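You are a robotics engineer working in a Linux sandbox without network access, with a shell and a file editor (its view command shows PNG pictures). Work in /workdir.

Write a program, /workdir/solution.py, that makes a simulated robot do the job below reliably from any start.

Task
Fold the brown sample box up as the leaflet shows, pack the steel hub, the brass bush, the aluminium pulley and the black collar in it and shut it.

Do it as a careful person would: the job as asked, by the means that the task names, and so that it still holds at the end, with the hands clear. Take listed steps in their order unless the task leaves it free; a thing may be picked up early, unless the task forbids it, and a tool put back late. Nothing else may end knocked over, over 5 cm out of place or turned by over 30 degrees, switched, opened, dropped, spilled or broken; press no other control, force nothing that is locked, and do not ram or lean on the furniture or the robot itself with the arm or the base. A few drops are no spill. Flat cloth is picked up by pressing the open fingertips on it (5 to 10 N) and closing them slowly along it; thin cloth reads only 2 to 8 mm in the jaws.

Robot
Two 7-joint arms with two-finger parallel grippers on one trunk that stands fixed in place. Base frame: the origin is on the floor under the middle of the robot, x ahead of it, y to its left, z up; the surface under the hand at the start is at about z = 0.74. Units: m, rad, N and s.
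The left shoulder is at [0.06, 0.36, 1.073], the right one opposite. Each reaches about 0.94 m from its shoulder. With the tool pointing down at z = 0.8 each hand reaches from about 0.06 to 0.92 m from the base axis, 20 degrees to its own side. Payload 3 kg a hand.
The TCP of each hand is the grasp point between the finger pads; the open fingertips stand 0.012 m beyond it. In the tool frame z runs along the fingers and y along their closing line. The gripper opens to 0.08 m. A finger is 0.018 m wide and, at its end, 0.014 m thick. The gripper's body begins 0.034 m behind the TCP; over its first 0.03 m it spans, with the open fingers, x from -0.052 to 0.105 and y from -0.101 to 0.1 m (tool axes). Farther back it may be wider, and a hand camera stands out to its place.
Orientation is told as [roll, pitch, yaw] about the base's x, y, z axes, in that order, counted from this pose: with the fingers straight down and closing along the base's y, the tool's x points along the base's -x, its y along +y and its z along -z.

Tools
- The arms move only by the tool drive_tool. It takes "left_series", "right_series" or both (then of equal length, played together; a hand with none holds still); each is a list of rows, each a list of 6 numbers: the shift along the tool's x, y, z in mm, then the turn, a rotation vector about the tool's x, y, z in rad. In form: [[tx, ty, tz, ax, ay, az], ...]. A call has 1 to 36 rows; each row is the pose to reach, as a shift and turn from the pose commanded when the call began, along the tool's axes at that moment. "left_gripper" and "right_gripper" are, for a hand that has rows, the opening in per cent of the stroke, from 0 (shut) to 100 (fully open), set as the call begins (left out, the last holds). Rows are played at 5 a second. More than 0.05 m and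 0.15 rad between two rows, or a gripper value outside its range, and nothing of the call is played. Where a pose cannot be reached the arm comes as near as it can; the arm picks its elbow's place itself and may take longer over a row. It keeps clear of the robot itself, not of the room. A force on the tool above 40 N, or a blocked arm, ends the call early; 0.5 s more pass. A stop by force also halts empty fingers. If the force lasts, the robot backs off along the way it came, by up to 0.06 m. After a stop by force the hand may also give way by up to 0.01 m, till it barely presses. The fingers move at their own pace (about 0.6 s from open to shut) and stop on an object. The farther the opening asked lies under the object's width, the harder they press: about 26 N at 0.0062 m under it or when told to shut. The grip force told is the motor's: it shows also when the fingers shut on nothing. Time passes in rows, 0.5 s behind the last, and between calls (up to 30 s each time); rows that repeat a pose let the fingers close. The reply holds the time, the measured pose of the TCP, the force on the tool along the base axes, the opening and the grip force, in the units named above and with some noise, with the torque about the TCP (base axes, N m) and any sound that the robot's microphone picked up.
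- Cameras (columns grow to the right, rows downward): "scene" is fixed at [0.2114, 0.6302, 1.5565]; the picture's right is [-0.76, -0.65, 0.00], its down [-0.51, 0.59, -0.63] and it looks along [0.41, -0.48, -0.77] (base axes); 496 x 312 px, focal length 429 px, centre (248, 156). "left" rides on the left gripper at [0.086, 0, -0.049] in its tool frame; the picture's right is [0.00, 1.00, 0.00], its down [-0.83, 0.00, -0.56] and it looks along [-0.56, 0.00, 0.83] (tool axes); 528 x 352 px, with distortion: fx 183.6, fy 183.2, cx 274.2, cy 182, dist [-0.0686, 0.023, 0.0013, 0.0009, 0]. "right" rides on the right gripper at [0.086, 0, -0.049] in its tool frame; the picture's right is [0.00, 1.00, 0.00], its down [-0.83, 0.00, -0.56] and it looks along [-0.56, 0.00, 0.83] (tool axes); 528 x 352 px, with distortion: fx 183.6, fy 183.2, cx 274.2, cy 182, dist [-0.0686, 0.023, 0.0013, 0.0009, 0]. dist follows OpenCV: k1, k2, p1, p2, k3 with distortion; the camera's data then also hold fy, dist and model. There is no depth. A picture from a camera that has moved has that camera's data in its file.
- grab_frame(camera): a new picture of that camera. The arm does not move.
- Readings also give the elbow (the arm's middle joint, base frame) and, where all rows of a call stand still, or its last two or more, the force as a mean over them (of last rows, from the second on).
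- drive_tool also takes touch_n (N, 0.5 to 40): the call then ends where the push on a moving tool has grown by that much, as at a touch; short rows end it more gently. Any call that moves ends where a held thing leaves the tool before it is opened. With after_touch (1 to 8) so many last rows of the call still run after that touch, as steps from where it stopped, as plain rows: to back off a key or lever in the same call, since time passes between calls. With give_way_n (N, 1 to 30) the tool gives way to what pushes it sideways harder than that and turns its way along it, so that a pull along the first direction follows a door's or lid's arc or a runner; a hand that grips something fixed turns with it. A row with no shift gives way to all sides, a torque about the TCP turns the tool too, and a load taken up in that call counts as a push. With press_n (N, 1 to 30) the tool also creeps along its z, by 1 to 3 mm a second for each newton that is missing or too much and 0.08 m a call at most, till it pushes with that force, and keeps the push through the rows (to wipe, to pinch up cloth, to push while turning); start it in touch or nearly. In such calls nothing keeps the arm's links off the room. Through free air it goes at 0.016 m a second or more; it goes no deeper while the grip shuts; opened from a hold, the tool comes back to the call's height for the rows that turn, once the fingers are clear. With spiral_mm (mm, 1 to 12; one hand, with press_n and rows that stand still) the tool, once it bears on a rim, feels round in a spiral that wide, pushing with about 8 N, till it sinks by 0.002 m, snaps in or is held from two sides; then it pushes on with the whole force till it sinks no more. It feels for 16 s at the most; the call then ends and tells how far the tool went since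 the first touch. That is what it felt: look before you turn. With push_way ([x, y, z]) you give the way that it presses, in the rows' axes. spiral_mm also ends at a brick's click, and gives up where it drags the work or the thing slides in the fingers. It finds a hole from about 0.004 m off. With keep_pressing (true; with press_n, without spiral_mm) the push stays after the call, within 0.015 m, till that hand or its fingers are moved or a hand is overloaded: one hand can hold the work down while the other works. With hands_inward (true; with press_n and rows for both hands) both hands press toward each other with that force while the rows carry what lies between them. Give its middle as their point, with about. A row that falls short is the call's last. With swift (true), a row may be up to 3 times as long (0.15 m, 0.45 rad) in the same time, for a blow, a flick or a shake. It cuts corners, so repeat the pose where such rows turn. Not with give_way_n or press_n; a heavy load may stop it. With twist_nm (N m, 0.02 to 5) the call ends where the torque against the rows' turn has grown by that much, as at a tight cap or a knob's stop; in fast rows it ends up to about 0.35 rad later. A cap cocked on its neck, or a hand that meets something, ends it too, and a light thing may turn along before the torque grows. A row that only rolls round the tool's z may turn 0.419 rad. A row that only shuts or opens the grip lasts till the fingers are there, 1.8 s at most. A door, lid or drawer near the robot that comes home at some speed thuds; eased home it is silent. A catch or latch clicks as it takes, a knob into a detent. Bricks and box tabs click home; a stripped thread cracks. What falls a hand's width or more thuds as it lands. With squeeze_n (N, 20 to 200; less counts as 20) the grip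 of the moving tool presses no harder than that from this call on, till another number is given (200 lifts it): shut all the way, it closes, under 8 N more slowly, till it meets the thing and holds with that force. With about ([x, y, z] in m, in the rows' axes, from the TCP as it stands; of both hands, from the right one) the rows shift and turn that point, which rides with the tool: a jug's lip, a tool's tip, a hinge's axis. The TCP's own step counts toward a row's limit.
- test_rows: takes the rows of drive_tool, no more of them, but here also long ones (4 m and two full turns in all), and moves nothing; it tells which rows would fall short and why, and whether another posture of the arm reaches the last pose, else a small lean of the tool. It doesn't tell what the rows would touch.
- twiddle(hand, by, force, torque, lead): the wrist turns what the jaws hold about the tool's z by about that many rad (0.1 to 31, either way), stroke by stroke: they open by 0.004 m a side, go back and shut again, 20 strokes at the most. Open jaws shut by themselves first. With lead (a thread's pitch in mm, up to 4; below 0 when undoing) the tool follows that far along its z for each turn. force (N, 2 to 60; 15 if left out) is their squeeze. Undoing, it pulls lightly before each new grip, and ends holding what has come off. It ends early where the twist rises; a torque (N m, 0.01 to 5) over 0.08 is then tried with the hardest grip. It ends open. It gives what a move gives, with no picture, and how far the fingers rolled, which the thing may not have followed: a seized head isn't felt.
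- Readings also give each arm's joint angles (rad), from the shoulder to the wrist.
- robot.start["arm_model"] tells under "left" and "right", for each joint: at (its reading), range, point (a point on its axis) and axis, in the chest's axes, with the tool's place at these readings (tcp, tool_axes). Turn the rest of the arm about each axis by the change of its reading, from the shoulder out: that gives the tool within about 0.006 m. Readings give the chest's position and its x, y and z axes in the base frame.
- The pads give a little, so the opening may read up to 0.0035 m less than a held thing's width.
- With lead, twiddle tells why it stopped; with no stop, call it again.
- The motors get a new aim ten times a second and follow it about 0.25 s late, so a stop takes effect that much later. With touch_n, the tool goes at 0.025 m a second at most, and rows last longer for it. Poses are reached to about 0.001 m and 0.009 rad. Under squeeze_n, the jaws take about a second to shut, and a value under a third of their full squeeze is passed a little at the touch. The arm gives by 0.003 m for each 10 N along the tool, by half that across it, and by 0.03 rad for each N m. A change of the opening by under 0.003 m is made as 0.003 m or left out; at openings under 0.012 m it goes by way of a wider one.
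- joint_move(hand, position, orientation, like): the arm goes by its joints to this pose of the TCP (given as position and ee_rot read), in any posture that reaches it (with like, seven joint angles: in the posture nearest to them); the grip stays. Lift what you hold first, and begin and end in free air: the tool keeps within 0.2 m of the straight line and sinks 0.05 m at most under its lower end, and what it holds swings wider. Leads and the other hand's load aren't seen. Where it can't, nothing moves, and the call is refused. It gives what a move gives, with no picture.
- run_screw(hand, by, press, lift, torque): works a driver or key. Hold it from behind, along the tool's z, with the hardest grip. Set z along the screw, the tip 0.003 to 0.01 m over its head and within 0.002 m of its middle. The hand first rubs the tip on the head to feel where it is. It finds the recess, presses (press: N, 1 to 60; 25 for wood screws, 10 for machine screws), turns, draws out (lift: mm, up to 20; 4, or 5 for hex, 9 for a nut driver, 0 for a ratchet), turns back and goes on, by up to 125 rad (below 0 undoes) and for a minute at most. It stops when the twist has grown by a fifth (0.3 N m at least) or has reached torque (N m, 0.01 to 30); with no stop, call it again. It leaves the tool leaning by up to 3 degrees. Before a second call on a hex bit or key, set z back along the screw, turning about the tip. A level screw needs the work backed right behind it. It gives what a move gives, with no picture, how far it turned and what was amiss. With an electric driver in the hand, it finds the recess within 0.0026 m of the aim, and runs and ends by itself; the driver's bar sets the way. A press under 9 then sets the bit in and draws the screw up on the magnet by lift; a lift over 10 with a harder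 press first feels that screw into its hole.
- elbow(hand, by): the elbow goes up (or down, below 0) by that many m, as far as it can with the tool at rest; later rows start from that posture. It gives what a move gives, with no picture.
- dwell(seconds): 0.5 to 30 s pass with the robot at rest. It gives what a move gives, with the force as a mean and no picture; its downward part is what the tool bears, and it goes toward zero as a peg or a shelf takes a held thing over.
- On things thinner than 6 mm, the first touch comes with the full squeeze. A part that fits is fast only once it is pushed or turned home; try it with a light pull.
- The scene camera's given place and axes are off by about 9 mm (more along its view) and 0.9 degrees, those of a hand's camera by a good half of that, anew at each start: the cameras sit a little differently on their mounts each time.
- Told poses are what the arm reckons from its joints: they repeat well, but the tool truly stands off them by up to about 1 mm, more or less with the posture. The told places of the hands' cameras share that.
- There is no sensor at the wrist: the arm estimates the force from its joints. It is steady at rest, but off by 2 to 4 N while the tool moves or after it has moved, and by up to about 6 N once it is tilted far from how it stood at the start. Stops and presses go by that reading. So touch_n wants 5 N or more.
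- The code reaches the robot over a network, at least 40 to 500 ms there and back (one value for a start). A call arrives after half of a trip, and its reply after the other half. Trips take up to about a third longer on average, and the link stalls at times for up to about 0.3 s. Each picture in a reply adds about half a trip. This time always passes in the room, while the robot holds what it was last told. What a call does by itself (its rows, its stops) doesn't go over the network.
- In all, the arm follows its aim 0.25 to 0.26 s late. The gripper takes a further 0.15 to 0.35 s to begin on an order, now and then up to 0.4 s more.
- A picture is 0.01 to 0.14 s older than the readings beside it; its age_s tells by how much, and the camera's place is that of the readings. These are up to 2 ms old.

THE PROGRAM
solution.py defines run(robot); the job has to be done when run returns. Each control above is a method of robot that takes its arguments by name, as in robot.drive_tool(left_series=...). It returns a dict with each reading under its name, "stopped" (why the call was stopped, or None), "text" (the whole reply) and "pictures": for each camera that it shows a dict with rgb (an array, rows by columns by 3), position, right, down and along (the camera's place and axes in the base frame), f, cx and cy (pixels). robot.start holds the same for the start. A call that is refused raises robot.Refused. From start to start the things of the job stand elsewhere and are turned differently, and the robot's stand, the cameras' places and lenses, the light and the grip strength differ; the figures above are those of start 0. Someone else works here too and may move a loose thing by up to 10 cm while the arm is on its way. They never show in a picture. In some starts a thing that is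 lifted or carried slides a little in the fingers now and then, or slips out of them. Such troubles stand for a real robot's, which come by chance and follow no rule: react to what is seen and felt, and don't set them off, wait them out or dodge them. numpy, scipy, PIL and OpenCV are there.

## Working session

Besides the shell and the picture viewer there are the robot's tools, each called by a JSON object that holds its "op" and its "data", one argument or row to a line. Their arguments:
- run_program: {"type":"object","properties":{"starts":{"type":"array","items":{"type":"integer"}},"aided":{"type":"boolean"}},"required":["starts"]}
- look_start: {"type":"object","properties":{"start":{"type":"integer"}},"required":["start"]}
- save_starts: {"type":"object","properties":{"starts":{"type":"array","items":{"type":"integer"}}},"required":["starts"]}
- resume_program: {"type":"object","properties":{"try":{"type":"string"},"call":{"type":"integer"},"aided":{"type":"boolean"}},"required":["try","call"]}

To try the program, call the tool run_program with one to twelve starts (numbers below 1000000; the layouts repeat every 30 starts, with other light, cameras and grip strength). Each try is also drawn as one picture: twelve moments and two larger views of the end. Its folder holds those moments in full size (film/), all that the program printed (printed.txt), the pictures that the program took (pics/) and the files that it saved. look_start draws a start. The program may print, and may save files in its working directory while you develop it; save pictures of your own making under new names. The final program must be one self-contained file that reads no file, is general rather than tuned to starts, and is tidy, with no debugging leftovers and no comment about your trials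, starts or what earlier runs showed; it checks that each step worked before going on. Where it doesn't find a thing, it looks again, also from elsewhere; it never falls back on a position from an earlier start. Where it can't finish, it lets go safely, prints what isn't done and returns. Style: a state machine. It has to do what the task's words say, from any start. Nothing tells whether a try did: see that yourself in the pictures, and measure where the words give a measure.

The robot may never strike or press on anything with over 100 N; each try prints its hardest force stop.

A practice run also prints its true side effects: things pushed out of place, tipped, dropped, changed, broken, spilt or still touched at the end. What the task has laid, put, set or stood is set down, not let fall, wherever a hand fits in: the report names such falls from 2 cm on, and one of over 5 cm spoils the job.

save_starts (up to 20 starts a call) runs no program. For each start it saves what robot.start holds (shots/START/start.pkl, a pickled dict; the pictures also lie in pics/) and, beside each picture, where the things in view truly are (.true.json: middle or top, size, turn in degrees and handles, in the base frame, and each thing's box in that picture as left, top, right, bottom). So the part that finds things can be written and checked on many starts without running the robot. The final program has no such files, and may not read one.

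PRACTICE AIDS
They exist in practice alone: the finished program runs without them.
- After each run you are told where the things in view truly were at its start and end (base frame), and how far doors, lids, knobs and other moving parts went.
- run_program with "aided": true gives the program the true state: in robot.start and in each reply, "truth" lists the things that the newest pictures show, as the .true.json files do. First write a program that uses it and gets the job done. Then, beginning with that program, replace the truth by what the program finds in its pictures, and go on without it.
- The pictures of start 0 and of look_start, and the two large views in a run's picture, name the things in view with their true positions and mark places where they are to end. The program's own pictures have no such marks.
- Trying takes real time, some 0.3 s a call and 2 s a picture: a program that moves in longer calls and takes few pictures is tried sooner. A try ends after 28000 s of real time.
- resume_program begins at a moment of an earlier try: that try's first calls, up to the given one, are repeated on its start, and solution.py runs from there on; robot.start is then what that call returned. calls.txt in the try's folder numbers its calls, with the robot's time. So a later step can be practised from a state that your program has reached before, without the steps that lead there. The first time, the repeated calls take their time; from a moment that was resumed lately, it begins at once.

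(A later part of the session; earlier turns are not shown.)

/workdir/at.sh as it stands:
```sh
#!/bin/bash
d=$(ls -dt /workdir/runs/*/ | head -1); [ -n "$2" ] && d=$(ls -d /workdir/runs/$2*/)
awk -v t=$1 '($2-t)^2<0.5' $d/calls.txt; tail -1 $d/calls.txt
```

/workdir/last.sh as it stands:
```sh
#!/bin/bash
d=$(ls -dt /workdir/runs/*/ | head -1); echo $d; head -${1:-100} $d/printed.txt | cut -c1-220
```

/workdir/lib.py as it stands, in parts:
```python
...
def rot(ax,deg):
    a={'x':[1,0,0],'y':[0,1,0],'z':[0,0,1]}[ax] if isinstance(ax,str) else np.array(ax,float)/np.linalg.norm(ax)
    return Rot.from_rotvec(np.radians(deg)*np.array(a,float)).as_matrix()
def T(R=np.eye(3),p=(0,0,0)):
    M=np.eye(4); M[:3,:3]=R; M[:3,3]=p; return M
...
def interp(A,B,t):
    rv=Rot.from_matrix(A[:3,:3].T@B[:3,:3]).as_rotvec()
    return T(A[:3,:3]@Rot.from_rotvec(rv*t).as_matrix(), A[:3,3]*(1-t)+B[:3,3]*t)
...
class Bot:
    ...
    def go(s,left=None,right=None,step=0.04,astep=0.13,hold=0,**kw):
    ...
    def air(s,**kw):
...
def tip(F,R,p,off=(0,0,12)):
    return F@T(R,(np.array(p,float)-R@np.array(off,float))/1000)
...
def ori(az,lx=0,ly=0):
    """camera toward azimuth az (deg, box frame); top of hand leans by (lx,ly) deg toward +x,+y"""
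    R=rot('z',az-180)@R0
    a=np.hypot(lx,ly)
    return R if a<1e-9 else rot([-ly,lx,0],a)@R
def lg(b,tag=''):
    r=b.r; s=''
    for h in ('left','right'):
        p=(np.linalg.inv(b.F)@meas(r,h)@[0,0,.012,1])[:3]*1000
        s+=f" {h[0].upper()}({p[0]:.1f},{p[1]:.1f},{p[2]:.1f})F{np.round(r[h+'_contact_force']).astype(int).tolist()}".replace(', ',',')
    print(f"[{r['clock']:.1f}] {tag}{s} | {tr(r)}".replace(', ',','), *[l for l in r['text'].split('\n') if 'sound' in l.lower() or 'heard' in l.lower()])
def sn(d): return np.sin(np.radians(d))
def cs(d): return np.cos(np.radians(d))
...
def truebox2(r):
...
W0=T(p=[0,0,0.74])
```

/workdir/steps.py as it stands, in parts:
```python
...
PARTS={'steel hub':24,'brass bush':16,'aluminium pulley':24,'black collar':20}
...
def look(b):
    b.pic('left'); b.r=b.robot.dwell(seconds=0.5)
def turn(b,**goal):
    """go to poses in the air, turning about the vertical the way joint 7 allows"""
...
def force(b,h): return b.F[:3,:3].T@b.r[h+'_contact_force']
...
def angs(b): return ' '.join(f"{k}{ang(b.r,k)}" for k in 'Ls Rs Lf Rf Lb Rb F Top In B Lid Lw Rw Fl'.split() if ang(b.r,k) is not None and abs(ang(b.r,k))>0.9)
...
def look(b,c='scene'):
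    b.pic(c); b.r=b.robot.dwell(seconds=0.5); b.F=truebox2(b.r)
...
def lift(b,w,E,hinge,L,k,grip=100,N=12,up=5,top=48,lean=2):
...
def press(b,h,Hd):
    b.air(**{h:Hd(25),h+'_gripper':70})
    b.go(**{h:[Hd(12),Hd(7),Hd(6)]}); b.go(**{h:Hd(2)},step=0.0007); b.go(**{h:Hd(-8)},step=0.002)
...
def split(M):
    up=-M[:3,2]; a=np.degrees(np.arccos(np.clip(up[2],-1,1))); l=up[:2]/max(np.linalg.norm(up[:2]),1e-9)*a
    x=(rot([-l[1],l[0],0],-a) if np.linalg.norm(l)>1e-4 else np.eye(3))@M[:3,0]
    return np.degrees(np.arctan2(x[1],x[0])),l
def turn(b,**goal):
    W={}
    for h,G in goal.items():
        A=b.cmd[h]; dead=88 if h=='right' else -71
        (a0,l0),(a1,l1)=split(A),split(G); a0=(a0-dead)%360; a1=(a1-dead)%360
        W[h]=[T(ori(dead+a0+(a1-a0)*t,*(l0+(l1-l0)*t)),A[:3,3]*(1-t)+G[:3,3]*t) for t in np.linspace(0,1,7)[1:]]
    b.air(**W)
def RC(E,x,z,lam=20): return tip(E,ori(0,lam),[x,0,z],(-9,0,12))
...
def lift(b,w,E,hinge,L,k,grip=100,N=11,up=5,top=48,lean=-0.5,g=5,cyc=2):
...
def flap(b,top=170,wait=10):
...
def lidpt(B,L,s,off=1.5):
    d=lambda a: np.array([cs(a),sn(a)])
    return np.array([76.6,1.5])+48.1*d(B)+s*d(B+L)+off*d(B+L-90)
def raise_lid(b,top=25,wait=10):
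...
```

{"op": "resume_program", "data": {
  "try": "070_start13",
  "call": 470,
  "aided": true
}}

```text
start 13: the program ran to its end; ended at 1182 s after 27 calls; force stops 1, the hardest at 54 N; side effects: none; picture: runs/071_start13/film.png
truly, at the start (base frame, m): brown sample box middle [0.508, 0.151, 0.741], turned 0.0 degrees; steel hub middle [0.575, -0.122, 0.75], turned 137.0 degrees; brown sample box inside top [0.508, 0.153, 0.743], turned 0.0 degrees; brass bush middle [0.431, -0.043, 0.75], turned -177.0 degrees; aluminium pulley middle [0.55, -0.251, 0.75], turned -21.0 degrees; black collar middle [0.46, -0.185, 0.748], turned 71.0 degrees; brown sample box back wall middle [0.508, 0.252, 0.741], turned to -0.0 degrees (shut 90.0, open 0.0); brown sample box right back ear middle [0.618, 0.252, 0.741], turned to 0.0 degrees (shut 90.0, open 0.0); brown sample box right side middle [0.619, 0.152, 0.741], turned to 0.0 degrees (shut 90.0, open 0.0); brown sample box lid middle [0.508, 0.348, 0.741], turned to 0.0 degrees (shut 90.0, open 0.0); brown sample box right lid wing middle [0.608, 0.351, 0.741], turned to 0.0 degrees (shut 90.0, open 0.0); brown sample box left back ear middle [0.398, 0.251, 0.741], turned to 0.0 degrees (shut 90.0, open 0.0); brown sample box left side middle [0.398, 0.151, 0.741], turned to 0.0 degrees (shut 90.0, open 0.0); brown sample box left lid wing middle [0.407, 0.35, 0.741], turned to 0.0 degrees (shut 90.0, open 0.0); brown sample box front wall middle [0.509, 0.051, 0.741], turned to -0.0 degrees (shut 90.0, open 0.0); brown sample box right front ear middle [0.619, 0.049, 0.741], turned to -0.0 degrees (shut 90.0, open 0.0)
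truly, at the end (base frame, m): brown sample box middle [0.42, -0.123, 0.741], turned -35.0 degrees; steel hub middle [0.378, -0.127, 0.753], turned -134.0 degrees; brass bush middle [0.619, -0.329, 0.75], turned -81.0 degrees; black collar middle [0.431, -0.168, 0.751], turned 160.0 degrees; brown sample box lid flap middle [0.45, -0.08, 0.908], turned to 102.9 degrees (shut 90.0, open 0.0); brown sample box wall top middle [0.377, -0.183, 0.79], turned to 75.4 degrees (shut 90.0, open 0.0); brown sample box front wall middle [0.376, -0.186, 0.766], turned to 89.6 degrees (shut 90.0, open 0.0); brown sample box inner wall middle [0.38, -0.18, 0.768], turned to 103.5 degrees (shut 90.0, open 0.0); brown sample box lid middle [0.471, -0.051, 0.848], turned to 54.3 degrees (shut 90.0, open 0.0); brown sample box left lid wing middle [0.395, -0.02, 0.846], turned to 98.7 degrees (shut 90.0, open 0.0); brown sample box right side middle [0.491, -0.173, 0.766], turned to 89.3 degrees (shut 90.0, open 0.0); brown sample box left side middle [0.349, -0.073, 0.766], turned to 89.3 degrees (shut 90.0, open 0.0); brown sample box left back ear middle [0.414, -0.027, 0.766], turned to 86.5 degrees (shut 90.0, open 0.0); brown sample box back wall middle [0.473, -0.048, 0.76], turned to 50.7 degrees (shut 90.0, open 0.0)
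truly, parts that move: brown sample box back wall turns from 90 (shut) to 0 (open) degrees: -0 at the start, -0 to 90.5 on the way, 50.7 at the end; brown sample box right back ear turns from 90 (shut) to 0 (open) degrees: 0 at the start, 0 to 90.1 on the way, 86.5 at the end; brown sample box right side turns from 90 (shut) to 0 (open) degrees: 0 at the start, 0 to 89.3 on the way, 89.3 at the end; brown sample box lid turns from 90 (shut) to 0 (open) degrees: 0 at the start, -1.6 to 90.9 on the way, 54.3 at the end; brown sample box right lid wing turns from 90 (shut) to 0 (open) degrees: 0 at the start, 0 to 96.1 on the way, 96.1 at the end; brown sample box left back ear turns from 90 (shut) to 0 (open) degrees: 0 at the start, 0 to 90.1 on the way, 86.5 at the end; brown sample box left side turns from 90 (shut) to 0 (open) degrees: 0 at the start, 0 to 89.3 on the way, 89.3 at the end; brown sample box left lid wing turns from 90 (shut) to 0 (open) degrees: 0 at the start, 0 to 98.8 on the way, 98.7 at the end
 y-35.0 t0 Fl=103.4 Lid=4.4 Rw=96.1 Lw=98.8 Top=75.4 In=103.5 B=80.7 Rb=88.8 Lb=88.8 Rs=88.7
[1129.1] (90,12,113) L(0.3,63.4,156.9)F[3,1,0] R(-0.7,-199.8,60.1)F[0,3,2] | box[0.42,-0.122,0.741] y-35.0 t0 Fl=103.4 Lid=11.5 Rw=96.1 Lw=98.8 Top=75.4 In=103.5 B=90.5 Rb=90.0 Lb=90.0 Rs=88.7
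[1131.1] (90,25,112) L(-0.1,38.7,148.6)F[2,1,0] R(-0.7,-199.8,60.1)F[0,3,2] | box[0.42,-0.123,0.741] y-35.0 t0 Fl=103.4 Lid=24.6 Rw=96.1 Lw=98.8 Top=75.4 In=103.5 B=90.5 Rb=90.1 Lb=90.1 Rs=88.7
[1133.8] (90,45,108) L(-0.1,10.1,123.7)F[2,1,0] R(-0.6,-199.8,60.1)F[0,3,2] | box[0.42,-0.123,0.741] y-35.0 t0 Lid=44.3 Fl=103.4 Rw=96.1 Lw=98.8 Top=75.4 B=90.5 In=103.5 Rb=90.0 Lb=90.0 Rs=88.7
[1135.9] (90,60,108) L(-0.0,-7.2,102.8)F[1,0,1] R(-0.6,-199.8,60.1)F[0,2,1] | box[0.42,-0.123,0.741] y-35.0 t0 Lid=59.0 Fl=103.3 Rw=96.1 Lw=98.7 Top=75.4 In=103.5 B=90.5 Rs=88.7 Ls=88.8 Rb=90.0
[1137.6] (90,70,108) L(-0.4,-14.7,86.4)F[1,0,2] R(-0.7,-199.8,60.1)F[0,2,1] | box[0.42,-0.123,0.741] y-35.0 t0 Lid=69.2 Fl=103.2 Top=75.4 Rw=96.1 Lw=98.7 In=103.5 Rs=88.7 Ls=88.8 B=90.5 Rb=90.0
[1139.1] (90,78,108) L(-0.2,-19.4,72.4)F[1,-1,2] R(-0.7,-199.8,60.1)F[0,2,1] | box[0.42,-0.123,0.741] y-35.0 t0 Lid=77.4 Fl=103.1 Top=75.4 In=103.5 Rw=96.1 Lw=98.7 Rs=88.7 Ls=88.8 B=90.5 Rb=90.0
[1140.6] (90,85,108) L(-0.3,-21.7,60.5)F[1,0,0] R(-0.6,-199.9,60.1)F[-1,2,0] | box[0.42,-0.123,0.741] y-35.0 t0 Lid=84.3 Fl=103.0 Top=75.4 In=103.5 Rw=96.1 Lw=98.7 Rs=88.9 Ls=88.9 B=90.5 Rb=89.9
[1141.8] (90,90,108) L(-0.1,-22.0,51.6)F[1,-2,3] R(-0.7,-199.8,60.1)F[-1,2,0] | box[0.42,-0.123,0.741] y-35.0 t0 Lid=89.1 Fl=103.0 Top=75.4 In=103.5 Rw=96.1 Lw=98.7 Rs=89.1 Ls=89.1 B=90.5 Rb=89.9
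[1142.7] (90,91.5,108) L(-0.2,-22.3,48.8)F[1,-1,3] R(-0.7,-199.8,60.1)F[-1,2,0] | box[0.42,-0.123,0.741] y-35.0 t0 Lid=90.7 Fl=103.0 Top=75.4 In=103.5 Rw=96.1 Lw=98.7 Rs=89.2 Ls=89.2 B=90.5 Rb=90.0
[1153.4] held L(-0.2,-22.2,48.7)F[1,-1,2] R(-0.7,-199.8,60.1)F[-1,2,0] | box[0.42,-0.123,0.741] y-35.0 t0 Lid=90.9 Fl=102.9 Top=75.4 In=103.5 Rw=96.1 Lw=98.7 Rs=89.3 Ls=89.3 B=90.5 Rb=90.0
[1156.0] up8 L(0.3,-22.0,57.7)F[1,-1,-1] R(-0.6,-199.9,60.1)F[-1,2,0] | box[0.42,-0.123,0.741] y-35.0 t0 Lid=87.6 Fl=102.9 Top=75.4 In=103.5 Rw=96.1 Lw=98.7 Rs=89.3 Ls=89.3 B=88.7 Rb=89.5
[1161.1] free L(0.8,-21.4,199.2)F[1,-2,-2] R(0.2,-199.1,60.1)F[-1,2,0] | box[0.42,-0.123,0.741] y-35.0 t0 Fl=102.9 Top=75.4 In=103.5 Lid=54.3 Rw=96.1 Lw=98.7 Rs=89.3 Ls=89.3 Rb=86.5 Lb=86.5 B=50.7
Ls89.3 Rs89.3 Lb86.5 Rb86.5 Top75.4 In103.5 B50.7 Lid54.3 Lw98.7 Rw96.1 Fl102.9
```

```bash
cd /workdir && ./last.sh 3; tail -2 runs/071_start13/calls.txt; cat > solution.py <<'E'
import sys; sys.path.insert(0,'/workdir')
from steps import *
def run(robot):
    b=Bot(robot); look(b)
    F=b.F=truebox2(b.r); E=F@T(rot('z',90))
    def at(B,L,s=115,off=1.5): return RC(E,*lidpt(B,L,s,off),np.interp(L,[50,85],[20,0]))
    b.go(left=RC(E,120,220)); b.go(left=at(51,54,120,15),step=0.01)
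    b.go(left=[at(*p) for p in [(60,55,120),(75,58,120),(90,62,120),(90,75,120),(90,90,120)]],step=0.004); lg(b,'90')
    for d in (-1,-3,-5,-7,-9,-11):
        b.go(left=at(90,90,120,d),step=0.0006); lg(b,d)
        if force(b,'left')[2]>22: break
    b.r=b.robot.dwell(seconds=30); lg(b,'held')
    b.go(left=at(90,90,120,8),step=0.001); lg(b,'up8')
    b.go(left=at(90,90,108,150),step=0.01); look(b); lg(b,'free')
E
```

```text
/workdir/runs/071_start13/
[1121.5] up L(-0.1,104.7,159.4)F[2,1,-2] R(-0.6,-73.5,25.3)F[-1,1,2] | box[0.42,-0.122,0.741] y-35.0 t0 In=103.8 Top=76.5 Fl=103.4 Lid=4.3 Rw=96.1 Lw=98.8 Ls=88.8 Rs=88.7 B=80.8 Lb=88.8
[1123.4] open L(-0.1,105.1,159.3)F[2,1,-2] R(-0.6,-73.6,25.3)F[0,2,1] | box[0.42,-0.122,0.741] y-35.0 t0 In=103.5 Top=75.4 Fl=103.4 Lid=4.3 Rw=96.1 Lw=98.8 Ls=88.8 Rs=88.7 B=80.7 Lb=88.8
[1126.2] away L(-0.0,104.9,159.3)F[1,0,-1] R(-0.9,-200.0,60.0)F[0,3,2] | box[0.42,-0.122,0.741] y-35.0 t0 Fl=103.4 Lid=4.4 Rw=96.1 Lw=98.8 Top=75.4 In=103.5 B=80.7 Rb=88.8 Lb=88.8 Rs=88.7
496 1181.9 s grab_frame
497 1182.1 s grab_frame
```

{"op": "resume_program", "data": {
  "try": "071_start13",
  "call": 497,
  "aided": true
}}

```text
start 13: the program ran to its end; ended at 1240 s after 12 calls; force stops 0; side effects: none; picture: runs/072_start13/film.png
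truly, at the start (base frame, m): brown sample box middle [0.508, 0.151, 0.741], turned 0.0 degrees; steel hub middle [0.575, -0.122, 0.75], turned 137.0 degrees; brown sample box inside top [0.508, 0.153, 0.743], turned 0.0 degrees; brass bush middle [0.431, -0.043, 0.75], turned -177.0 degrees; aluminium pulley middle [0.55, -0.251, 0.75], turned -21.0 degrees; black collar middle [0.46, -0.185, 0.748], turned 71.0 degrees; brown sample box back wall middle [0.508, 0.252, 0.741], turned to -0.0 degrees (shut 90.0, open 0.0); brown sample box right back ear middle [0.618, 0.252, 0.741], turned to 0.0 degrees (shut 90.0, open 0.0); brown sample box right side middle [0.619, 0.152, 0.741], turned to 0.0 degrees (shut 90.0, open 0.0); brown sample box lid middle [0.508, 0.348, 0.741], turned to 0.0 degrees (shut 90.0, open 0.0); brown sample box right lid wing middle [0.608, 0.351, 0.741], turned to 0.0 degrees (shut 90.0, open 0.0); brown sample box left back ear middle [0.398, 0.251, 0.741], turned to 0.0 degrees (shut 90.0, open 0.0); brown sample box left side middle [0.398, 0.151, 0.741], turned to 0.0 degrees (shut 90.0, open 0.0); brown sample box left lid wing middle [0.407, 0.35, 0.741], turned to 0.0 degrees (shut 90.0, open 0.0); brown sample box front wall middle [0.509, 0.051, 0.741], turned to -0.0 degrees (shut 90.0, open 0.0); brown sample box right front ear middle [0.619, 0.049, 0.741], turned to -0.0 degrees (shut 90.0, open 0.0)
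truly, at the end (base frame, m): brown sample box middle [0.358, -0.219, 0.741], turned -34.0 degrees; steel hub middle [0.322, -0.215, 0.753], turned -133.0 degrees; brown sample box inside top [0.359, -0.217, 0.743], turned -34.0 degrees; brass bush middle [0.619, -0.329, 0.75], turned -81.0 degrees; aluminium pulley middle [0.401, -0.207, 0.753], turned -20.0 degrees; black collar middle [0.375, -0.257, 0.751], turned 161.0 degrees; brown sample box wall top middle [0.316, -0.279, 0.79], turned to 75.4 degrees (shut 90.0, open 0.0); brown sample box inner wall middle [0.318, -0.276, 0.768], turned to 103.5 degrees (shut 90.0, open 0.0); brown sample box front wall middle [0.314, -0.282, 0.766], turned to 89.6 degrees (shut 90.0, open 0.0); brown sample box lid flap middle [0.383, -0.181, 0.906], turned to 103.8 degrees (shut 90.0, open 0.0); brown sample box right front ear middle [0.364, -0.312, 0.766], turned to 89.6 degrees (shut 90.0, open 0.0); brown sample box lid middle [0.405, -0.149, 0.848], turned to 55.0 degrees (shut 90.0, open 0.0); brown sample box left side middle [0.286, -0.17, 0.766], turned to 89.3 degrees (shut 90.0, open 0.0); brown sample box left lid wing middle [0.329, -0.119, 0.845], turned to 98.7 degrees (shut 90.0, open 0.0); brown sample box right side middle [0.429, -0.268, 0.766], turned to 89.3 degrees (shut 90.0, open 0.0); brown sample box right lid wing middle [0.461, -0.21, 0.845], turned to 95.6 degrees (shut 90.0, open 0.0)
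truly, parts that move: brown sample box back wall turns from 90 (shut) to 0 (open) degrees: -0 at the start, -0 to 90.6 on the way, 52.6 at the end; brown sample box right back ear turns from 90 (shut) to 0 (open) degrees: 0 at the start, 0 to 90.1 on the way, 86.5 at the end; brown sample box right side turns from 90 (shut) to 0 (open) degrees: 0 at the start, 0 to 89.3 on the way, 89.3 at the end; brown sample box lid turns from 90 (shut) to 0 (open) degrees: 0 at the start, -1.5 to 90.9 on the way, 55 at the end; brown sample box right lid wing turns from 90 (shut) to 0 (open) degrees: 0 at the start, 0 to 96.1 on the way, 95.6 at the end; brown sample box left back ear turns from 90 (shut) to 0 (open) degrees: 0 at the start, 0 to 100.5 on the way, 86.7 at the end; brown sample box left side turns from 90 (shut) to 0 (open) degrees: 0 at the start, 0 to 89.3 on the way, 89.3 at the end; brown sample box left lid wing turns from 90 (shut) to 0 (open) degrees: 0 at the start, 0 to 98.8 on the way, 98.7 at the end
[1200.2] 90 L(4.5,-27.9,62.0)F[9,16,26] R(0.1,-202.7,60.0)F[-7,-10,-1] | box[0.363,-0.213,0.741] y-34.0 t0 Top=75.4 B=90.5 F=89.6 In=103.5 Lid=33.4 Lb=90.0 Lw=98.7 Rw=95.7 Fl=159.0 Rs=89.3 Ls=89.3
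[1201.9] -1 L(4.9,-26.7,59.9)F[10,19,29] R(0.1,-202.5,60.1)F[-7,-10,-1] | box[0.363,-0.213,0.741] y-34.0 t0 Top=75.4 B=90.6 F=89.6 In=103.5 Lid=33.2 Lb=90.1 Lw=98.7 Rw=95.7 Fl=159.2 Rs=89.3 Ls=89.3
[1232.6] held L(5.0,-28.2,59.4)F[9,15,26] R(0.0,-202.8,60.2)F[-9,-10,0] | box[0.362,-0.215,0.741] y-35.0 t0 Top=75.4 B=90.5 F=89.6 In=103.5 Lid=32.8 Lb=90.0 Lw=98.7 Rw=95.6 Fl=160.0 Rs=89.3 Ls=89.3
[1235.1] up8 L(3.5,-27.0,60.0)F[13,8,7] R(0.1,-202.4,60.3)F[-9,-8,1] | box[0.361,-0.215,0.741] y-35.0 t0 Top=75.4 B=89.1 F=89.6 In=103.5 Lid=34.2 Lb=89.5 Lw=98.7 Rw=95.6 Fl=160.0 Ls=89.3 Rs=89.3
[1240.1] free L(-2.7,91.3,199.4)F[1,-1,-2] R(-5.8,-85.2,59.9)F[-1,2,2] | box[0.358,-0.219,0.741] y-34.0 t0 Top=75.4 In=103.5 F=89.6 Fl=103.8 Lid=55.0 Ls=89.3 Lw=98.7 Rs=89.3 Rw=95.6 Lb=86.7 B=52.6
```

```bash
cd /workdir && ./at.sh 1153.4 071; cat > solution.py <<'E'
import sys; sys.path.insert(0,'/workdir')
from steps import *
def run(robot):
    b=Bot(robot); F=b.F=T(rot('z',-35),[0.42,-0.1225,0.74]); E=F@T(rot('z',90))
    def at(B,L,s=115,off=1.5): return RC(E,*lidpt(B,L,s,off),np.interp(L,[50,85],[20,0]))
    for d in (-2,-4,-6,-8,-10,-12,-14):
        b.go(left=at(90,90,108,d),step=0.0006); lg(b,d)
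        if force(b,'left')[2]>22: break
    b.r=b.robot.dwell(seconds=30); lg(b,'held')
    b.go(left=at(90,90,108,8),step=0.001); lg(b,'up8')
    b.go(left=at(90,90,108,150),step=0.01); look(b); lg(b,'free')
E
```

```text
490 1153.4 s dwell
497 1182.1 s grab_frame
```

{"op": "resume_program", "data": {
  "try": "071_start13",
  "call": 490,
  "aided": true
}}

```text
start 13: the program ran to its end; ended at 1204 s after 12 calls; force stops 0; side effects: none; picture: runs/073_start13/film.png
truly, at the start (base frame, m): brown sample box middle [0.508, 0.151, 0.741], turned 0.0 degrees; steel hub middle [0.575, -0.122, 0.75], turned 137.0 degrees; brown sample box inside top [0.508, 0.153, 0.743], turned 0.0 degrees; brass bush middle [0.431, -0.043, 0.75], turned -177.0 degrees; aluminium pulley middle [0.55, -0.251, 0.75], turned -21.0 degrees; black collar middle [0.46, -0.185, 0.748], turned 71.0 degrees; brown sample box back wall middle [0.508, 0.252, 0.741], turned to -0.0 degrees (shut 90.0, open 0.0); brown sample box right back ear middle [0.618, 0.252, 0.741], turned to 0.0 degrees (shut 90.0, open 0.0); brown sample box right side middle [0.619, 0.152, 0.741], turned to 0.0 degrees (shut 90.0, open 0.0); brown sample box lid middle [0.508, 0.348, 0.741], turned to 0.0 degrees (shut 90.0, open 0.0); brown sample box right lid wing middle [0.608, 0.351, 0.741], turned to 0.0 degrees (shut 90.0, open 0.0); brown sample box left back ear middle [0.398, 0.251, 0.741], turned to 0.0 degrees (shut 90.0, open 0.0); brown sample box left side middle [0.398, 0.151, 0.741], turned to 0.0 degrees (shut 90.0, open 0.0); brown sample box left lid wing middle [0.407, 0.35, 0.741], turned to 0.0 degrees (shut 90.0, open 0.0); brown sample box front wall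 middle [0.509, 0.051, 0.741], turned to -0.0 degrees (shut 90.0, open 0.0); brown sample box right front ear middle [0.619, 0.049, 0.741], turned to -0.0 degrees (shut 90.0, open 0.0)
truly, at the end (base frame, m): brown sample box middle [0.42, -0.124, 0.741], turned -35.0 degrees; steel hub middle [0.377, -0.128, 0.753], turned -135.0 degrees; brass bush middle [0.619, -0.329, 0.75], turned -81.0 degrees; black collar middle [0.431, -0.169, 0.751], turned 160.0 degrees; brown sample box lid flap middle [0.448, -0.085, 0.906], turned to 102.9 degrees (shut 90.0, open 0.0); brown sample box wall top middle [0.378, -0.184, 0.79], turned to 75.4 degrees (shut 90.0, open 0.0); brown sample box front wall middle [0.376, -0.187, 0.766], turned to 89.6 degrees (shut 90.0, open 0.0); brown sample box inner wall middle [0.38, -0.181, 0.768], turned to 103.5 degrees (shut 90.0, open 0.0); brown sample box lid middle [0.47, -0.054, 0.847], turned to 56.0 degrees (shut 90.0, open 0.0); brown sample box left lid wing middle [0.394, -0.023, 0.845], turned to 98.7 degrees (shut 90.0, open 0.0); brown sample box right lid wing middle [0.524, -0.115, 0.845], turned to 96.1 degrees (shut 90.0, open 0.0); brown sample box left side middle [0.349, -0.074, 0.766], turned to 89.6 degrees (shut 90.0, open 0.0); brown sample box right side middle [0.491, -0.174, 0.766], turned to 89.6 degrees (shut 90.0, open 0.0); brown sample box left back ear middle [0.415, -0.029, 0.766], turned to 86.7 degrees (shut 90.0, open 0.0); brown sample box back wall middle [0.473, -0.049, 0.76], turned to 51.1 degrees (shut 90.0, open 0.0)
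truly, parts that move: brown sample box back wall turns from 90 (shut) to 0 (open) degrees: -0 at the start, -0 to 90.6 on the way, 51.1 at the end; brown sample box right back ear turns from 90 (shut) to 0 (open) degrees: 0 at the start, 0 to 90.1 on the way, 90 at the end; brown sample box right side turns from 90 (shut) to 0 (open) degrees: 0 at the start, 0 to 89.6 on the way, 89.6 at the end; brown sample box lid turns from 90 (shut) to 0 (open) degrees: 0 at the start, -1.5 to 92.8 on the way, 56 at the end; brown sample box right lid wing turns from 90 (shut) to 0 (open) degrees: 0 at the start, 0 to 98.6 on the way, 96.1 at the end; brown sample box left back ear turns from 90 (shut) to 0 (open) degrees: 0 at the start, 0 to 90.1 on the way, 86.7 at the end; brown sample box left side turns from 90 (shut) to 0 (open) degrees: 0 at the start, 0 to 89.6 on the way, 89.6 at the end; brown sample box left lid wing turns from 90 (shut) to 0 (open) degrees: 0 at the start, 0 to 98.9 on the way, 98.7 at the end
[1154.6] -2 L(0.5,-22.4,46.9)F[1,-1,2] R(-0.2,-199.5,60.0)F[-1,2,0] | box[0.42,-0.123,0.741] y-35.0 t0 Lid=91.9 Top=75.4 Fl=102.9 In=103.5 F=89.6 Rw=96.1 Lw=98.7 Rs=89.4 Ls=89.4 B=90.5
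[1156.1] -4 L(0.4,-22.6,45.9)F[1,-1,4] R(-0.3,-199.6,60.0)F[-1,2,1] | box[0.42,-0.123,0.741] y-35.0 t0 Lid=92.6 Top=75.4 Fl=103.0 In=103.5 F=89.6 Rw=96.1 Lw=98.7 Rs=89.5 Ls=89.5 B=90.5
[1157.6] -6 L(0.5,-22.6,45.7)F[0,0,8] R(-0.4,-199.6,60.0)F[-1,2,0] | box[0.42,-0.123,0.741] y-35.0 t0 Lid=92.6 Top=75.4 Fl=103.0 In=103.5 F=89.6 Rw=96.1 Lw=98.7 Rs=89.5 Ls=89.5 B=90.5
[1159.0] -8 L(0.5,-22.6,45.6)F[-2,2,13] R(-0.4,-199.6,60.1)F[-1,2,0] | box[0.42,-0.123,0.741] y-35.0 t0 Lid=92.6 Top=75.4 Fl=103.2 In=103.5 F=89.6 Rw=96.1 Lw=98.7 Rs=89.5 Ls=89.5 B=90.5
[1160.5] -10 L(0.5,-22.6,45.5)F[-2,3,15] R(-0.5,-199.6,60.1)F[-1,2,1] | box[0.42,-0.123,0.741] y-35.0 t0 Lid=92.7 Top=75.4 Fl=103.5 In=103.5 F=89.6 Rw=96.1 Lw=98.7 Rs=89.5 Ls=89.5 B=90.5
[1162.0] -12 L(0.3,-22.8,45.1)F[-3,4,20] R(-0.5,-199.6,60.2)F[-1,2,1] | box[0.42,-0.123,0.741] y-35.0 t0 Lid=92.7 Top=75.4 Fl=104.0 In=103.5 F=89.6 Rw=96.1 Lw=98.7 Rs=89.5 Ls=89.5 B=90.6
[1163.5] -14 L(0.5,-22.8,45.0)F[-4,6,25] R(-0.6,-199.7,60.2)F[-1,2,1] | box[0.42,-0.123,0.741] y-35.0 t0 Lid=92.7 Top=75.4 Fl=104.3 In=103.5 F=89.6 Rw=96.1 Lw=98.7 Rs=89.5 Ls=89.5 B=90.6
[1194.1] held L(1.5,-22.7,44.9)F[-3,3,23] R(-0.5,-199.6,60.2)F[-1,2,1] | box[0.42,-0.124,0.741] y-35.0 t0 Lid=92.8 Top=75.4 Fl=105.6 In=103.5 F=89.6 Rw=98.6 Lw=98.9 Rs=89.6 Ls=89.6 B=90.5
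[1199.2] up8 L(0.1,-22.1,56.8)F[1,-1,-1] R(-0.3,-199.6,60.0)F[-1,2,1] | box[0.42,-0.124,0.741] y-35.0 t0 Lid=88.1 Fl=103.0 Top=75.4 In=103.5 F=89.6 Lw=98.7 Rw=96.1 Ls=89.6 Rs=89.6 B=88.6
[1204.2] free L(-0.8,-21.5,198.3)F[2,1,-2] R(-1.0,-198.3,60.0)F[-1,2,1] | box[0.42,-0.124,0.741] y-35.0 t0 Fl=102.9 Top=75.4 F=89.6 In=103.5 Lid=56.0 Lw=98.7 Rw=96.1 Ls=89.6 Rs=89.6 Lb=86.7
```

```bash
cd /workdir
cut -c1-200 runs/065_start13/printed.txt | tail -22; ls v | head -50
```

```text
m1 N12 l-2: e114.4 2.0|6.1/2.5 N10 8.2|6.8/2.7 N9 7.2|3.0/5.9 N9 12.1|3.5/6.8 N9 9.5|
m-1 N12 l-2: e115.1 0.6|4.7/1.5 N8 7.6|4.7/1.5 N9 6.7|1.1/4.7 N8 11.1|1.4/5.2 N8 11.3|
m1 N12 l-4: e114.9 0.6|4.6/0.9 N11 7.7|4.8/1.1 N9 6.5|1.7/4.9 N8 11.7|1.6/5.1 N8 9.0|
m-1 N12 l-6: e114.4 0.6|4.7/1.9 N12 7.8|5.1/1.8 N9 7.2|2.4/5.9 N9 13.3|2.4/6.1 N9 13.4|
m1 N9 l-4: e116.0 0.6|4.9/1.3 N7 7.7|4.2/0.3 N7 5.8|1.6/4.8 N6 11.6|1.0/4.3 N6 8.6|
m1 N12 l-4: e114.0 0.8|4.6/0.9 N10 7.7|4.6/0.9 N11 6.5|1.6/4.8 N10 11.6|2.1/5.5 N11 10.6|6.0/2.4 N12 14.9|6.1/2.3 N9 14.5|16.4/12.6 N10 30.5|28.2/24.5 N9 53.4|
[806.7] end L(-40.0,203.3,72.4)F[1,-1,-1] R(159.0,207.1,69.1)F[-1,1,0] | box[0.421,-0.122,0.742] y-35.0 t0 Rw=24.4 Lw=23.0 Lb=83.8 Rb=82.8 Ls=88.8 Rs=88.8 Top=79.5
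Ls88.8 Rs88.8 Rf89.6 Lb83.8 Rb82.8 Lw61.5 Rw68.3
[828.0] over L(-72.3,207.4,20.7)F[-2,3,3] R(73.0,207.2,21.0)F[1,-1,4] | box[0.42,-0.122,0.742] y-35.0 t0 Rw=131.6 Lw=134.3 Lb=83.8 Rb=82.8 Ls=88.8 Rs=88.8 Rf=89.6
140 145.2 142.9 [-2.  1.  2.] [ 1. -1.  6.]
150 154.0 153.1 [-3.  0.  4.] [1. 1. 6.]
160 164.0 160.4 [-6.  2.  9.] [1. 1. 8.]
rest Ls88.7 Rs88.7 Rf89.6 Lb83.8 Rb82.8 Lw98.9 Rw96.2
Fl N12 0.0 | N10 4.9 | N12 11.4 | N11 30.0 | N9 49.9 | 
Ls88.7 Rs88.7 Lb83.8 Rb82.8 Top79.5 In99.5 Lw98.8 Rw96.2 Fl64.9
[901.4] over L(0.1,257.6,20.5)F[2,1,2] R(-0.1,170.8,3.8)F[-9,-6,29] | box[0.421,-0.121,0.742] y-35.0 t0 Fl=134.3 Lw=98.8 Rw=96.2 Lb=83.8 Rb=82.8 Ls=88.7 Rs=88.7 In=99.5 Top=79.5
140 144.2 [2. 1. 2.]
150 153.1 [-0.  3.  4.]
160 158.8 [-1.  5.  8.]
170 169.7 [-2.  7. 15.]
[925.9] rest L(0.3,319.3,89.6)F[1,-2,-1] R(-0.5,169.8,89.2)F[0,1,-1] | box[0.42,-0.121,0.742] y-35.0 t0 Fl=103.3 Lw=98.8 Rw=96.2 Lb=83.8 Rb=82.7 Ls=88.7 Rs=88.7 Top=79.5 In=99.5
Ls88.7 Rs88.7 Lb83.8 Rb82.7 Top79.5 In99.5 Lw98.8 Rw96.2 Fl103.3
a.png
all0.png
all1.png
all2.png
b.png
blank.png
lay0.png
lay1.png
s0_left.png
s0_right.png
s0_scene.png
```

View /workdir/v/blank.png

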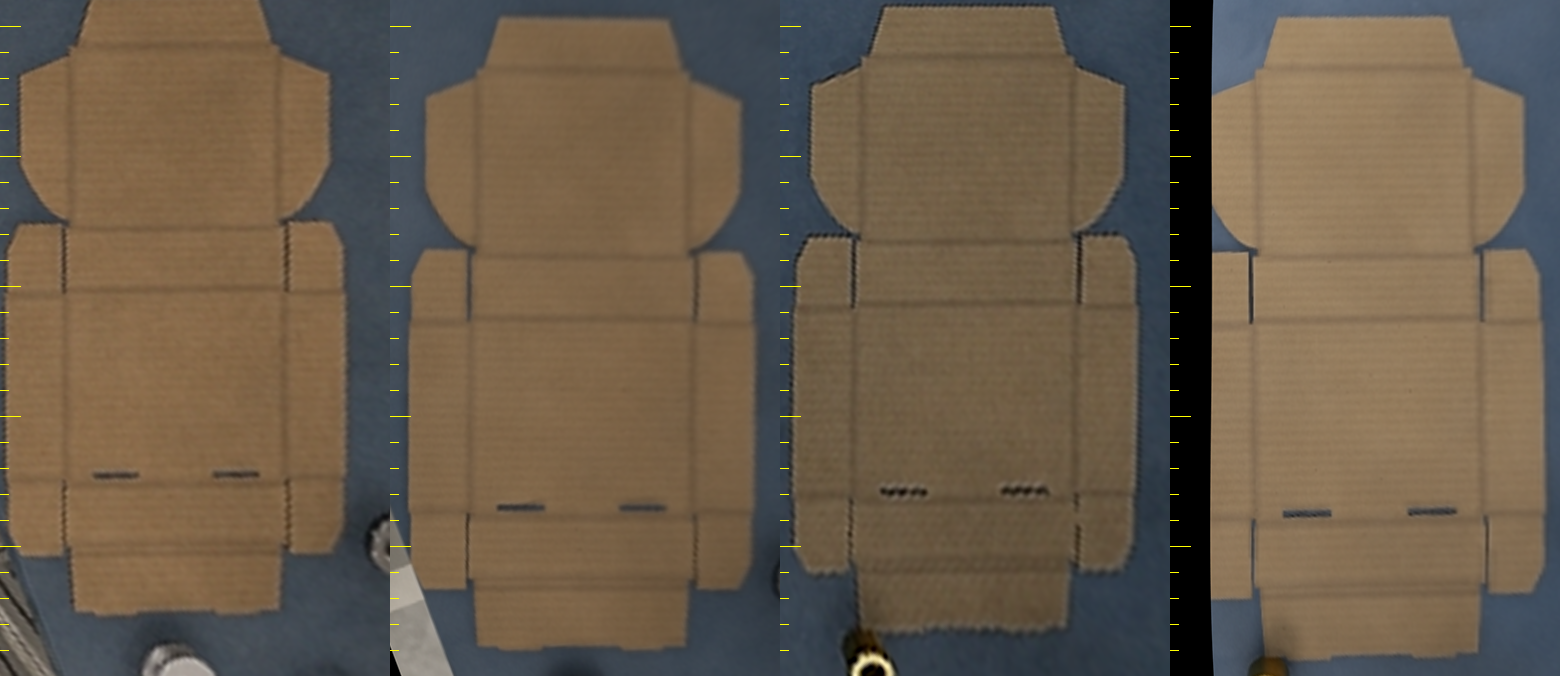

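```bash
cd /workdir && ./at.sh 806.7 065; cat >> steps.py <<'E'
def wings(b,top=160,wait=10):
    F=b.F=truebox2(b.r)
    def P(e,z,lean):
        return dict(left=tip(F,ori(180,lean),[-e,207,z],(-9,0,12)),right=tip(F,ori(0,-lean),[e,207,z],(-9,0,12)))
    def PP(l):
        ps=[P(*a) for a in l]; return {h:[p[h] for p in ps] for h in ('left','right')}
    turn(b,**P(140,80,0)); b.air(**P(128,30,0),left_gripper=40,right_gripper=40)
    def arc(t,sq): return (82.2+38.8*cs(t)+1.5*sn(t)-sq, max(3,38.8*sn(t)-10),0)
    def over(t,r=28): return (82.2+r*cs(t)+1.5*sn(t)-2,1.5+r*sn(t)-1.5*cs(t)-max(0,t-90)/30,-min(20,max(0,(t-90)/2)))
    b.go(**PP([(128,3,0),arc(18,-3)]),step=0.005)
    b.go(**PP([arc(18,3)]+[arc(t,4) for t in np.linspace(21,60,5)]),step=0.001)
    b.go(**PP([over(t) for t in np.linspace(80,top,7)]),step=0.002); lg(b,'over')
    b.r=b.robot.dwell(seconds=wait)
    b.go(**PP([over(t) for t in np.linspace(top,80,6)]+[(118,32,0),(125,80,0)]),step=0.005); print('rest',angs(b))
def flap(b,top=170,wait=10):
    F=b.F=truebox2(b.r); E=F@T(rot('z',90)); w='left'
    def Hd(z): return tip(F,ori(-90),[0,170,z])
    turn(b,right=Hd(100),left=tip(E,ori(0),[340,0,100]))
    press(b,'right',Hd)
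    lift(b,w,E,267.7,38.8,'Fl',grip=70)
    def over(t,r=28): return RC(E,267.7+r*cs(t)+1.5*sn(t)-2,1.5+r*sn(t)-1.5*cs(t)-max(0,t-90)/30,min(20,max(0,(t-90)/2)))
    def arc(t,sq): return RC(E,267.7+38.8*cs(t)+1.5*sn(t)-sq, max(3,38.8*sn(t)-10),0)
    b.air(left=RC(E,315,20,0)); b.go(left=[RC(E,315,3,0),arc(18,-3)],step=0.005)
    b.go(left=[arc(18,3)]+[arc(t,4) for t in np.linspace(21,60,5)],step=0.001)
    b.go(left=[over(t) for t in np.linspace(80,top,8)],step=0.002); lg(b,'over')
    b.r=b.robot.dwell(seconds=wait)
    b.go(left=[over(t) for t in np.linspace(top,80,6)]+[RC(E,305,32,0),RC(E,315,90,0)],step=0.005)
    b.go(right=[Hd(5),Hd(90)]); lg(b,'rest')
def pack(b,names):
    F=b.F
    for name,xy,p in (('steel hub',(-30,-28),(699,-328)),('aluminium pulley',(30,24),(549,-250)),('black collar',(36,-30),(399,-329)),('brass bush',(-36,24),(619,-329))):
        if name not in names: continue
        az=split(tip(F,ori(-90),[0,0,0]))[0]
        turn(b,right=tip(W0,ori(az),[*p,100])); b.go(right=tip(W0,ori(az),[*p,35]),right_gripper=(2*PARTS[name]+16)/.8); b.go(right=tip(W0,ori(az),[*p,5]),step=0.005)
        b.go(right=b.cmd['right'],right_gripper=0,squeeze_n=40,hold=5)
        b.go(right=tip(W0,ori(az),[*p,16]),step=0.003)
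        b.go(right=tip(W0,ori(az),[*p,90]),step=0.02); b.air(right=tip(F,ori(-90),[*xy,90])); print(name,b.r['right_width'])
        b.go(right=tip(F,ori(-90),[*xy,14]),step=0.005); b.go(right=tip(F,ori(-90),[*xy,7.5]),step=0.0007)
        b.go(right=b.cmd['right'],right_gripper=(2*PARTS[name]+5)/.8,hold=3); b.go(right=tip(F,ori(-90),[*xy,90]),step=0.01)
    look(b); lg(b,'packed')
def shut(b):
    F=b.F=truebox2(b.r); E=F@T(rot('z',90))
    P=lambda F,z,y=-73.3: tip(F,ori(0),[0,y,z])
    def at(B,L,s=115,off=1.5): return RC(E@T(p=[0,.03,0]),*lidpt(B,L,s,off),20)
    def G(y,z): return tip(F,ori(-90,0,-18),[30,y,z],(-9,0,12))
    turn(b,right=P(F,70)); b.go(right=P(F,25),right_gripper=50,step=0.01)
    b.go(right=P(F,25),right_gripper=0,squeeze_n=50,hold=4)
    b.air(left=RC(E,290,100)); b.air(left=at(28,0))
    b.go(left=[at(*p) for p in [(35,3),(50,10),(65,12),(75,12)]],step=0.006); lg(b,'up')
    b.go(right=P(F,25),right_gripper=50,hold=3)
    b.go(right=[P(F,58),P(F,60,-190)],step=0.02); turn(b,right=G(-120,70)); b.go(right=G(-90,70),right_gripper=0)
    for path in ([(90,12,113),(90,25,110),(90,45,90)],[(90,55,85)],[(90,66,80)]):
        b.go(left=[at(*p) for p in path],step=0.003); lg(b,str(path[-1]))
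    b.go(right=G(-66,70),step=0.002); lg(b,'guide')
    b.go(left=at(90,72,80),right=G(-65,57),step=0.002); lg(b,'72')
    b.go(left=at(90,80,80),step=0.001); lg(b,'80')
    b.go(right=G(-120,70),step=0.005)
    b.go(left=at(90,90,80),step=0.001); lg(b,'90')
    for d in (-2,-5,-8):
        b.go(left=at(90,90,80,d),step=0.0006); lg(b,d)
    b.r=b.robot.dwell(seconds=10)
    b.go(left=at(90,90,80,8),step=0.001); lg(b,'up8')
    b.go(left=at(90,90,80,150),step=0.01); look(b); lg(b,'free')
E
cat > solution.py <<'E'
import sys; sys.path.insert(0,'/workdir')
from steps import *
def run(robot):
    b=Bot(robot); look(b)
    wings(b,141); look(b); flap(b,142); look(b); raise_lid(b,14); pack(b,PARTS); shut(b)
E
```

```text
349 806.7 s drive_tool
389 927.2 s dwell
```

{"op": "resume_program", "data": {
  "try": "073_start13",
  "call": 349,
  "aided": true
}}

```text
start 13: the program ran to its end; ended at 1152 s after 126 calls; force stops 0; side effects: black collar was let fall 5 cm into its place; picture: runs/074_start13/film.png
truly, at the start (base frame, m): brown sample box middle [0.508, 0.151, 0.741], turned 0.0 degrees; steel hub middle [0.575, -0.122, 0.75], turned 137.0 degrees; brown sample box inside top [0.508, 0.153, 0.743], turned 0.0 degrees; brass bush middle [0.431, -0.043, 0.75], turned -177.0 degrees; aluminium pulley middle [0.55, -0.251, 0.75], turned -21.0 degrees; black collar middle [0.46, -0.185, 0.748], turned 71.0 degrees; brown sample box back wall middle [0.508, 0.252, 0.741], turned to -0.0 degrees (shut 90.0, open 0.0); brown sample box right back ear middle [0.618, 0.252, 0.741], turned to 0.0 degrees (shut 90.0, open 0.0); brown sample box right side middle [0.619, 0.152, 0.741], turned to 0.0 degrees (shut 90.0, open 0.0);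 brown sample box lid middle [0.508, 0.348, 0.741], turned to 0.0 degrees (shut 90.0, open 0.0); brown sample box right lid wing middle [0.608, 0.351, 0.741], turned to 0.0 degrees (shut 90.0, open 0.0); brown sample box left back ear middle [0.398, 0.251, 0.741], turned to 0.0 degrees (shut 90.0, open 0.0); brown sample box left side middle [0.398, 0.151, 0.741], turned to 0.0 degrees (shut 90.0, open 0.0); brown sample box left lid wing middle [0.407, 0.35, 0.741], turned to 0.0 degrees (shut 90.0, open 0.0); brown sample box front wall middle [0.509, 0.051, 0.741], turned to -0.0 degrees (shut 90.0, open 0.0); brown sample box right front ear middle [0.619, 0.049, 0.741], turned to -0.0 degrees (shut 90.0, open 0.0)
truly, at the end (base frame, m): brown sample box middle [0.421, -0.123, 0.741], turned -35.0 degrees; steel hub middle [0.379, -0.128, 0.753], turned -134.0 degrees; brown sample box inside top [0.422, -0.122, 0.743], turned -35.0 degrees; aluminium pulley middle [0.46, -0.121, 0.753], turned -21.0 degrees; black collar middle [0.423, -0.347, 0.748], turned 161.0 degrees; brown sample box wall top middle [0.379, -0.183, 0.79], turned to 74.8 degrees (shut 90.0, open 0.0); brown sample box front wall middle [0.377, -0.186, 0.766], turned to 89.6 degrees (shut 90.0, open 0.0); brown sample box inner wall middle [0.381, -0.18, 0.768], turned to 104.1 degrees (shut 90.0, open 0.0); brown sample box lid flap middle [0.395, -0.16, 0.858], turned to 86.7 degrees (shut 90.0, open 0.0); brown sample box lid middle [0.435, -0.102, 0.831], turned to 62.0 degrees (shut 90.0, open 0.0); brown sample box left lid wing middle [0.36, -0.065, 0.818], turned to 87.3 degrees (shut 90.0, open 0.0); brown sample box right side middle [0.492, -0.173, 0.766], turned to 89.5 degrees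 (shut 90.0, open 0.0); brown sample box right lid wing middle [0.496, -0.161, 0.818], turned to 87.3 degrees (shut 90.0, open 0.0); brown sample box left side middle [0.35, -0.073, 0.766], turned to 89.5 degrees (shut 90.0, open 0.0); brown sample box left back ear middle [0.414, -0.028, 0.766], turned to 89.0 degrees (shut 90.0, open 0.0); brown sample box back wall middle [0.467, -0.057, 0.765], turned to 82.0 degrees (shut 90.0, open 0.0)
truly, parts that move: brown sample box back wall turns from 90 (shut) to 0 (open) degrees: -0 at the start, -0 to 90.5 on the way, 82 at the end; brown sample box right back ear turns from 90 (shut) to 0 (open) degrees: 0 at the start, 0 to 83.9 on the way, 83.9 at the end; brown sample box right side turns from 90 (shut) to 0 (open) degrees: 0 at the start, 0 to 89.5 on the way, 89.5 at the end; brown sample box lid turns from 90 (shut) to 0 (open) degrees: 0 at the start, -1.9 to 92.2 on the way, 62 at the end; brown sample box right lid wing turns from 90 (shut) to 0 (open) degrees: 0 at the start, 0 to 144.8 on the way, 87.3 at the end; brown sample box left back ear turns from 90 (shut) to 0 (open) degrees: 0 at the start, 0 to 90.3 on the way, 89 at the end; brown sample box left side turns from 90 (shut) to 0 (open) degrees: 0 at the start, 0 to 89.5 on the way, 89.5 at the end; brown sample box left lid wing turns from 90 (shut) to 0 (open) degrees: 0 at the start, 0 to 145.2 on the way, 87.3 at the end
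.8 In=102.6 Fl=86.6 F=89.6 Rb=83.8 Rs=88.7 Lw=86.4
[1088.3] up L(-30.2,105.4,159.2)F[2,0,-1] R(-0.3,-73.8,24.9)F[-2,-1,3] | box[0.421,-0.122,0.741] y-35.0 t0 In=104.4 F=89.8 Top=75.9 Fl=86.7 Rf=89.6 Lid=4.3 Lw=86.4 Ls=88.7 Rs=88.7 Rw=86.1
[1108.3] (90,45,90) L(-29.9,23.2,110.5)F[2,1,1] R(29.7,-98.7,67.2)F[-1,1,1] | box[0.421,-0.122,0.741] y-35.0 t0 Lid=44.1 Top=74.8 Lw=86.4 F=89.6 Rf=89.6 In=104.0 Fl=86.7 Lb=90.0 B=90.5 Ls=88.7
[1110.2] (90,55,85) L(-30.6,16.5,96.1)F[2,-1,3] R(29.7,-98.7,67.2)F[-1,1,1] | box[0.421,-0.122,0.741] y-35.0 t0 Lid=54.4 Top=74.8 Lw=86.4 F=89.6 Rf=89.6 In=104.0 Fl=86.7 Lb=90.0 Ls=88.7 B=90.5
[1112.1] (90,66,80) L(-30.2,13.0,79.6)F[0,-2,2] R(29.6,-98.8,67.2)F[-1,1,1] | box[0.421,-0.122,0.741] y-35.0 t0 Lid=65.6 Top=74.8 Fl=86.6 Lw=86.8 F=89.6 Rf=89.6 In=104.0 Ls=88.7 Lb=90.0 B=90.5
[1115.2] guide L(-30.2,13.5,80.5)F[1,1,2] R(29.7,-75.3,67.2)F[-2,0,-1] | box[0.421,-0.122,0.741] y-35.0 t0 Lid=64.7 Fl=98.4 Top=74.8 In=104.0 Rf=89.6 F=89.6 Lw=86.8 Ls=88.7 Lb=90.0 B=90.5
[1117.2] 72 L(-30.5,9.3,71.8)F[1,-1,2] R(29.8,-73.9,54.0)F[-2,1,2] | box[0.421,-0.122,0.741] y-35.0 t0 Lid=72.3 Top=74.8 Fl=102.4 In=104.0 Rf=89.6 F=89.6 Lw=87.0 Ls=88.7 Lb=89.9 B=90.4
[1120.3] 80 L(-30.2,7.3,61.6)F[2,0,3] R(29.7,-74.5,53.9)F[-3,0,2] | box[0.421,-0.122,0.741] y-35.0 t0 Top=74.8 Lid=82.8 Fl=102.4 In=104.0 Rf=89.6 F=89.6 Lw=87.4 Ls=88.7 Lb=89.6 B=89.8
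[1126.8] 90 L(-30.2,6.1,50.7)F[-1,1,12] R(29.6,-129.1,66.9)F[0,2,0] | box[0.421,-0.122,0.741] y-35.0 t0 Lid=92.2 Lw=87.8 Ls=89.5 Top=74.8 Lb=90.3 B=90.5 F=89.6 Rf=89.6 In=104.0 Fl=88.1
[1128.7] -2 L(-30.2,6.1,50.5)F[-2,3,20] R(29.5,-129.2,67.0)F[0,2,0] | box[0.421,-0.122,0.741] y-35.0 t0 Lid=92.2 Lw=87.8 Ls=89.5 Top=74.8 Lb=90.3 B=90.5 F=89.6 Rf=89.6 In=104.0 Fl=88.1
[1130.4] -5 L(-30.1,6.0,50.4)F[-4,5,28] R(29.4,-129.2,67.1)F[0,2,-1] | box[0.421,-0.122,0.741] y-35.0 t0 Lid=92.2 Lw=87.8 Ls=89.5 Top=74.8 Lb=90.3 B=90.5 F=89.6 Rf=89.6 In=104.0 Fl=88.2
[1132.1] -8 L(-30.0,6.0,50.3)F[-6,7,35] R(29.2,-129.3,67.1)F[0,2,-1] | box[0.421,-0.122,0.741] y-35.0 t0 Lid=92.2 Lw=87.8 Ls=89.5 Top=74.8 Lb=90.3 B=90.5 F=89.6 Rf=89.6 In=104.0 Fl=88.2
[1146.6] up8 L(-30.5,5.9,53.3)F[1,-1,-1] R(29.7,-129.2,66.9)F[0,2,-1] | box[0.421,-0.123,0.741] y-35.0 t0 Lid=91.8 Lw=87.7 Ls=89.5 Top=74.8 Lb=89.5 F=89.6 Rf=89.6 B=88.5 In=104.1 Fl=88.1
[1151.7] free L(-31.3,5.3,195.2)F[0,0,-3] R(29.1,-128.4,66.8)F[0,2,0] | box[0.421,-0.123,0.741] y-35.0 t0 Top=74.8 F=89.6 Rf=89.6 In=104.1 Fl=86.7 Lid=62.0 Lw=87.3 Rs=89.5 Rw=87.3 Ls=89.5 Lb=89.0
```

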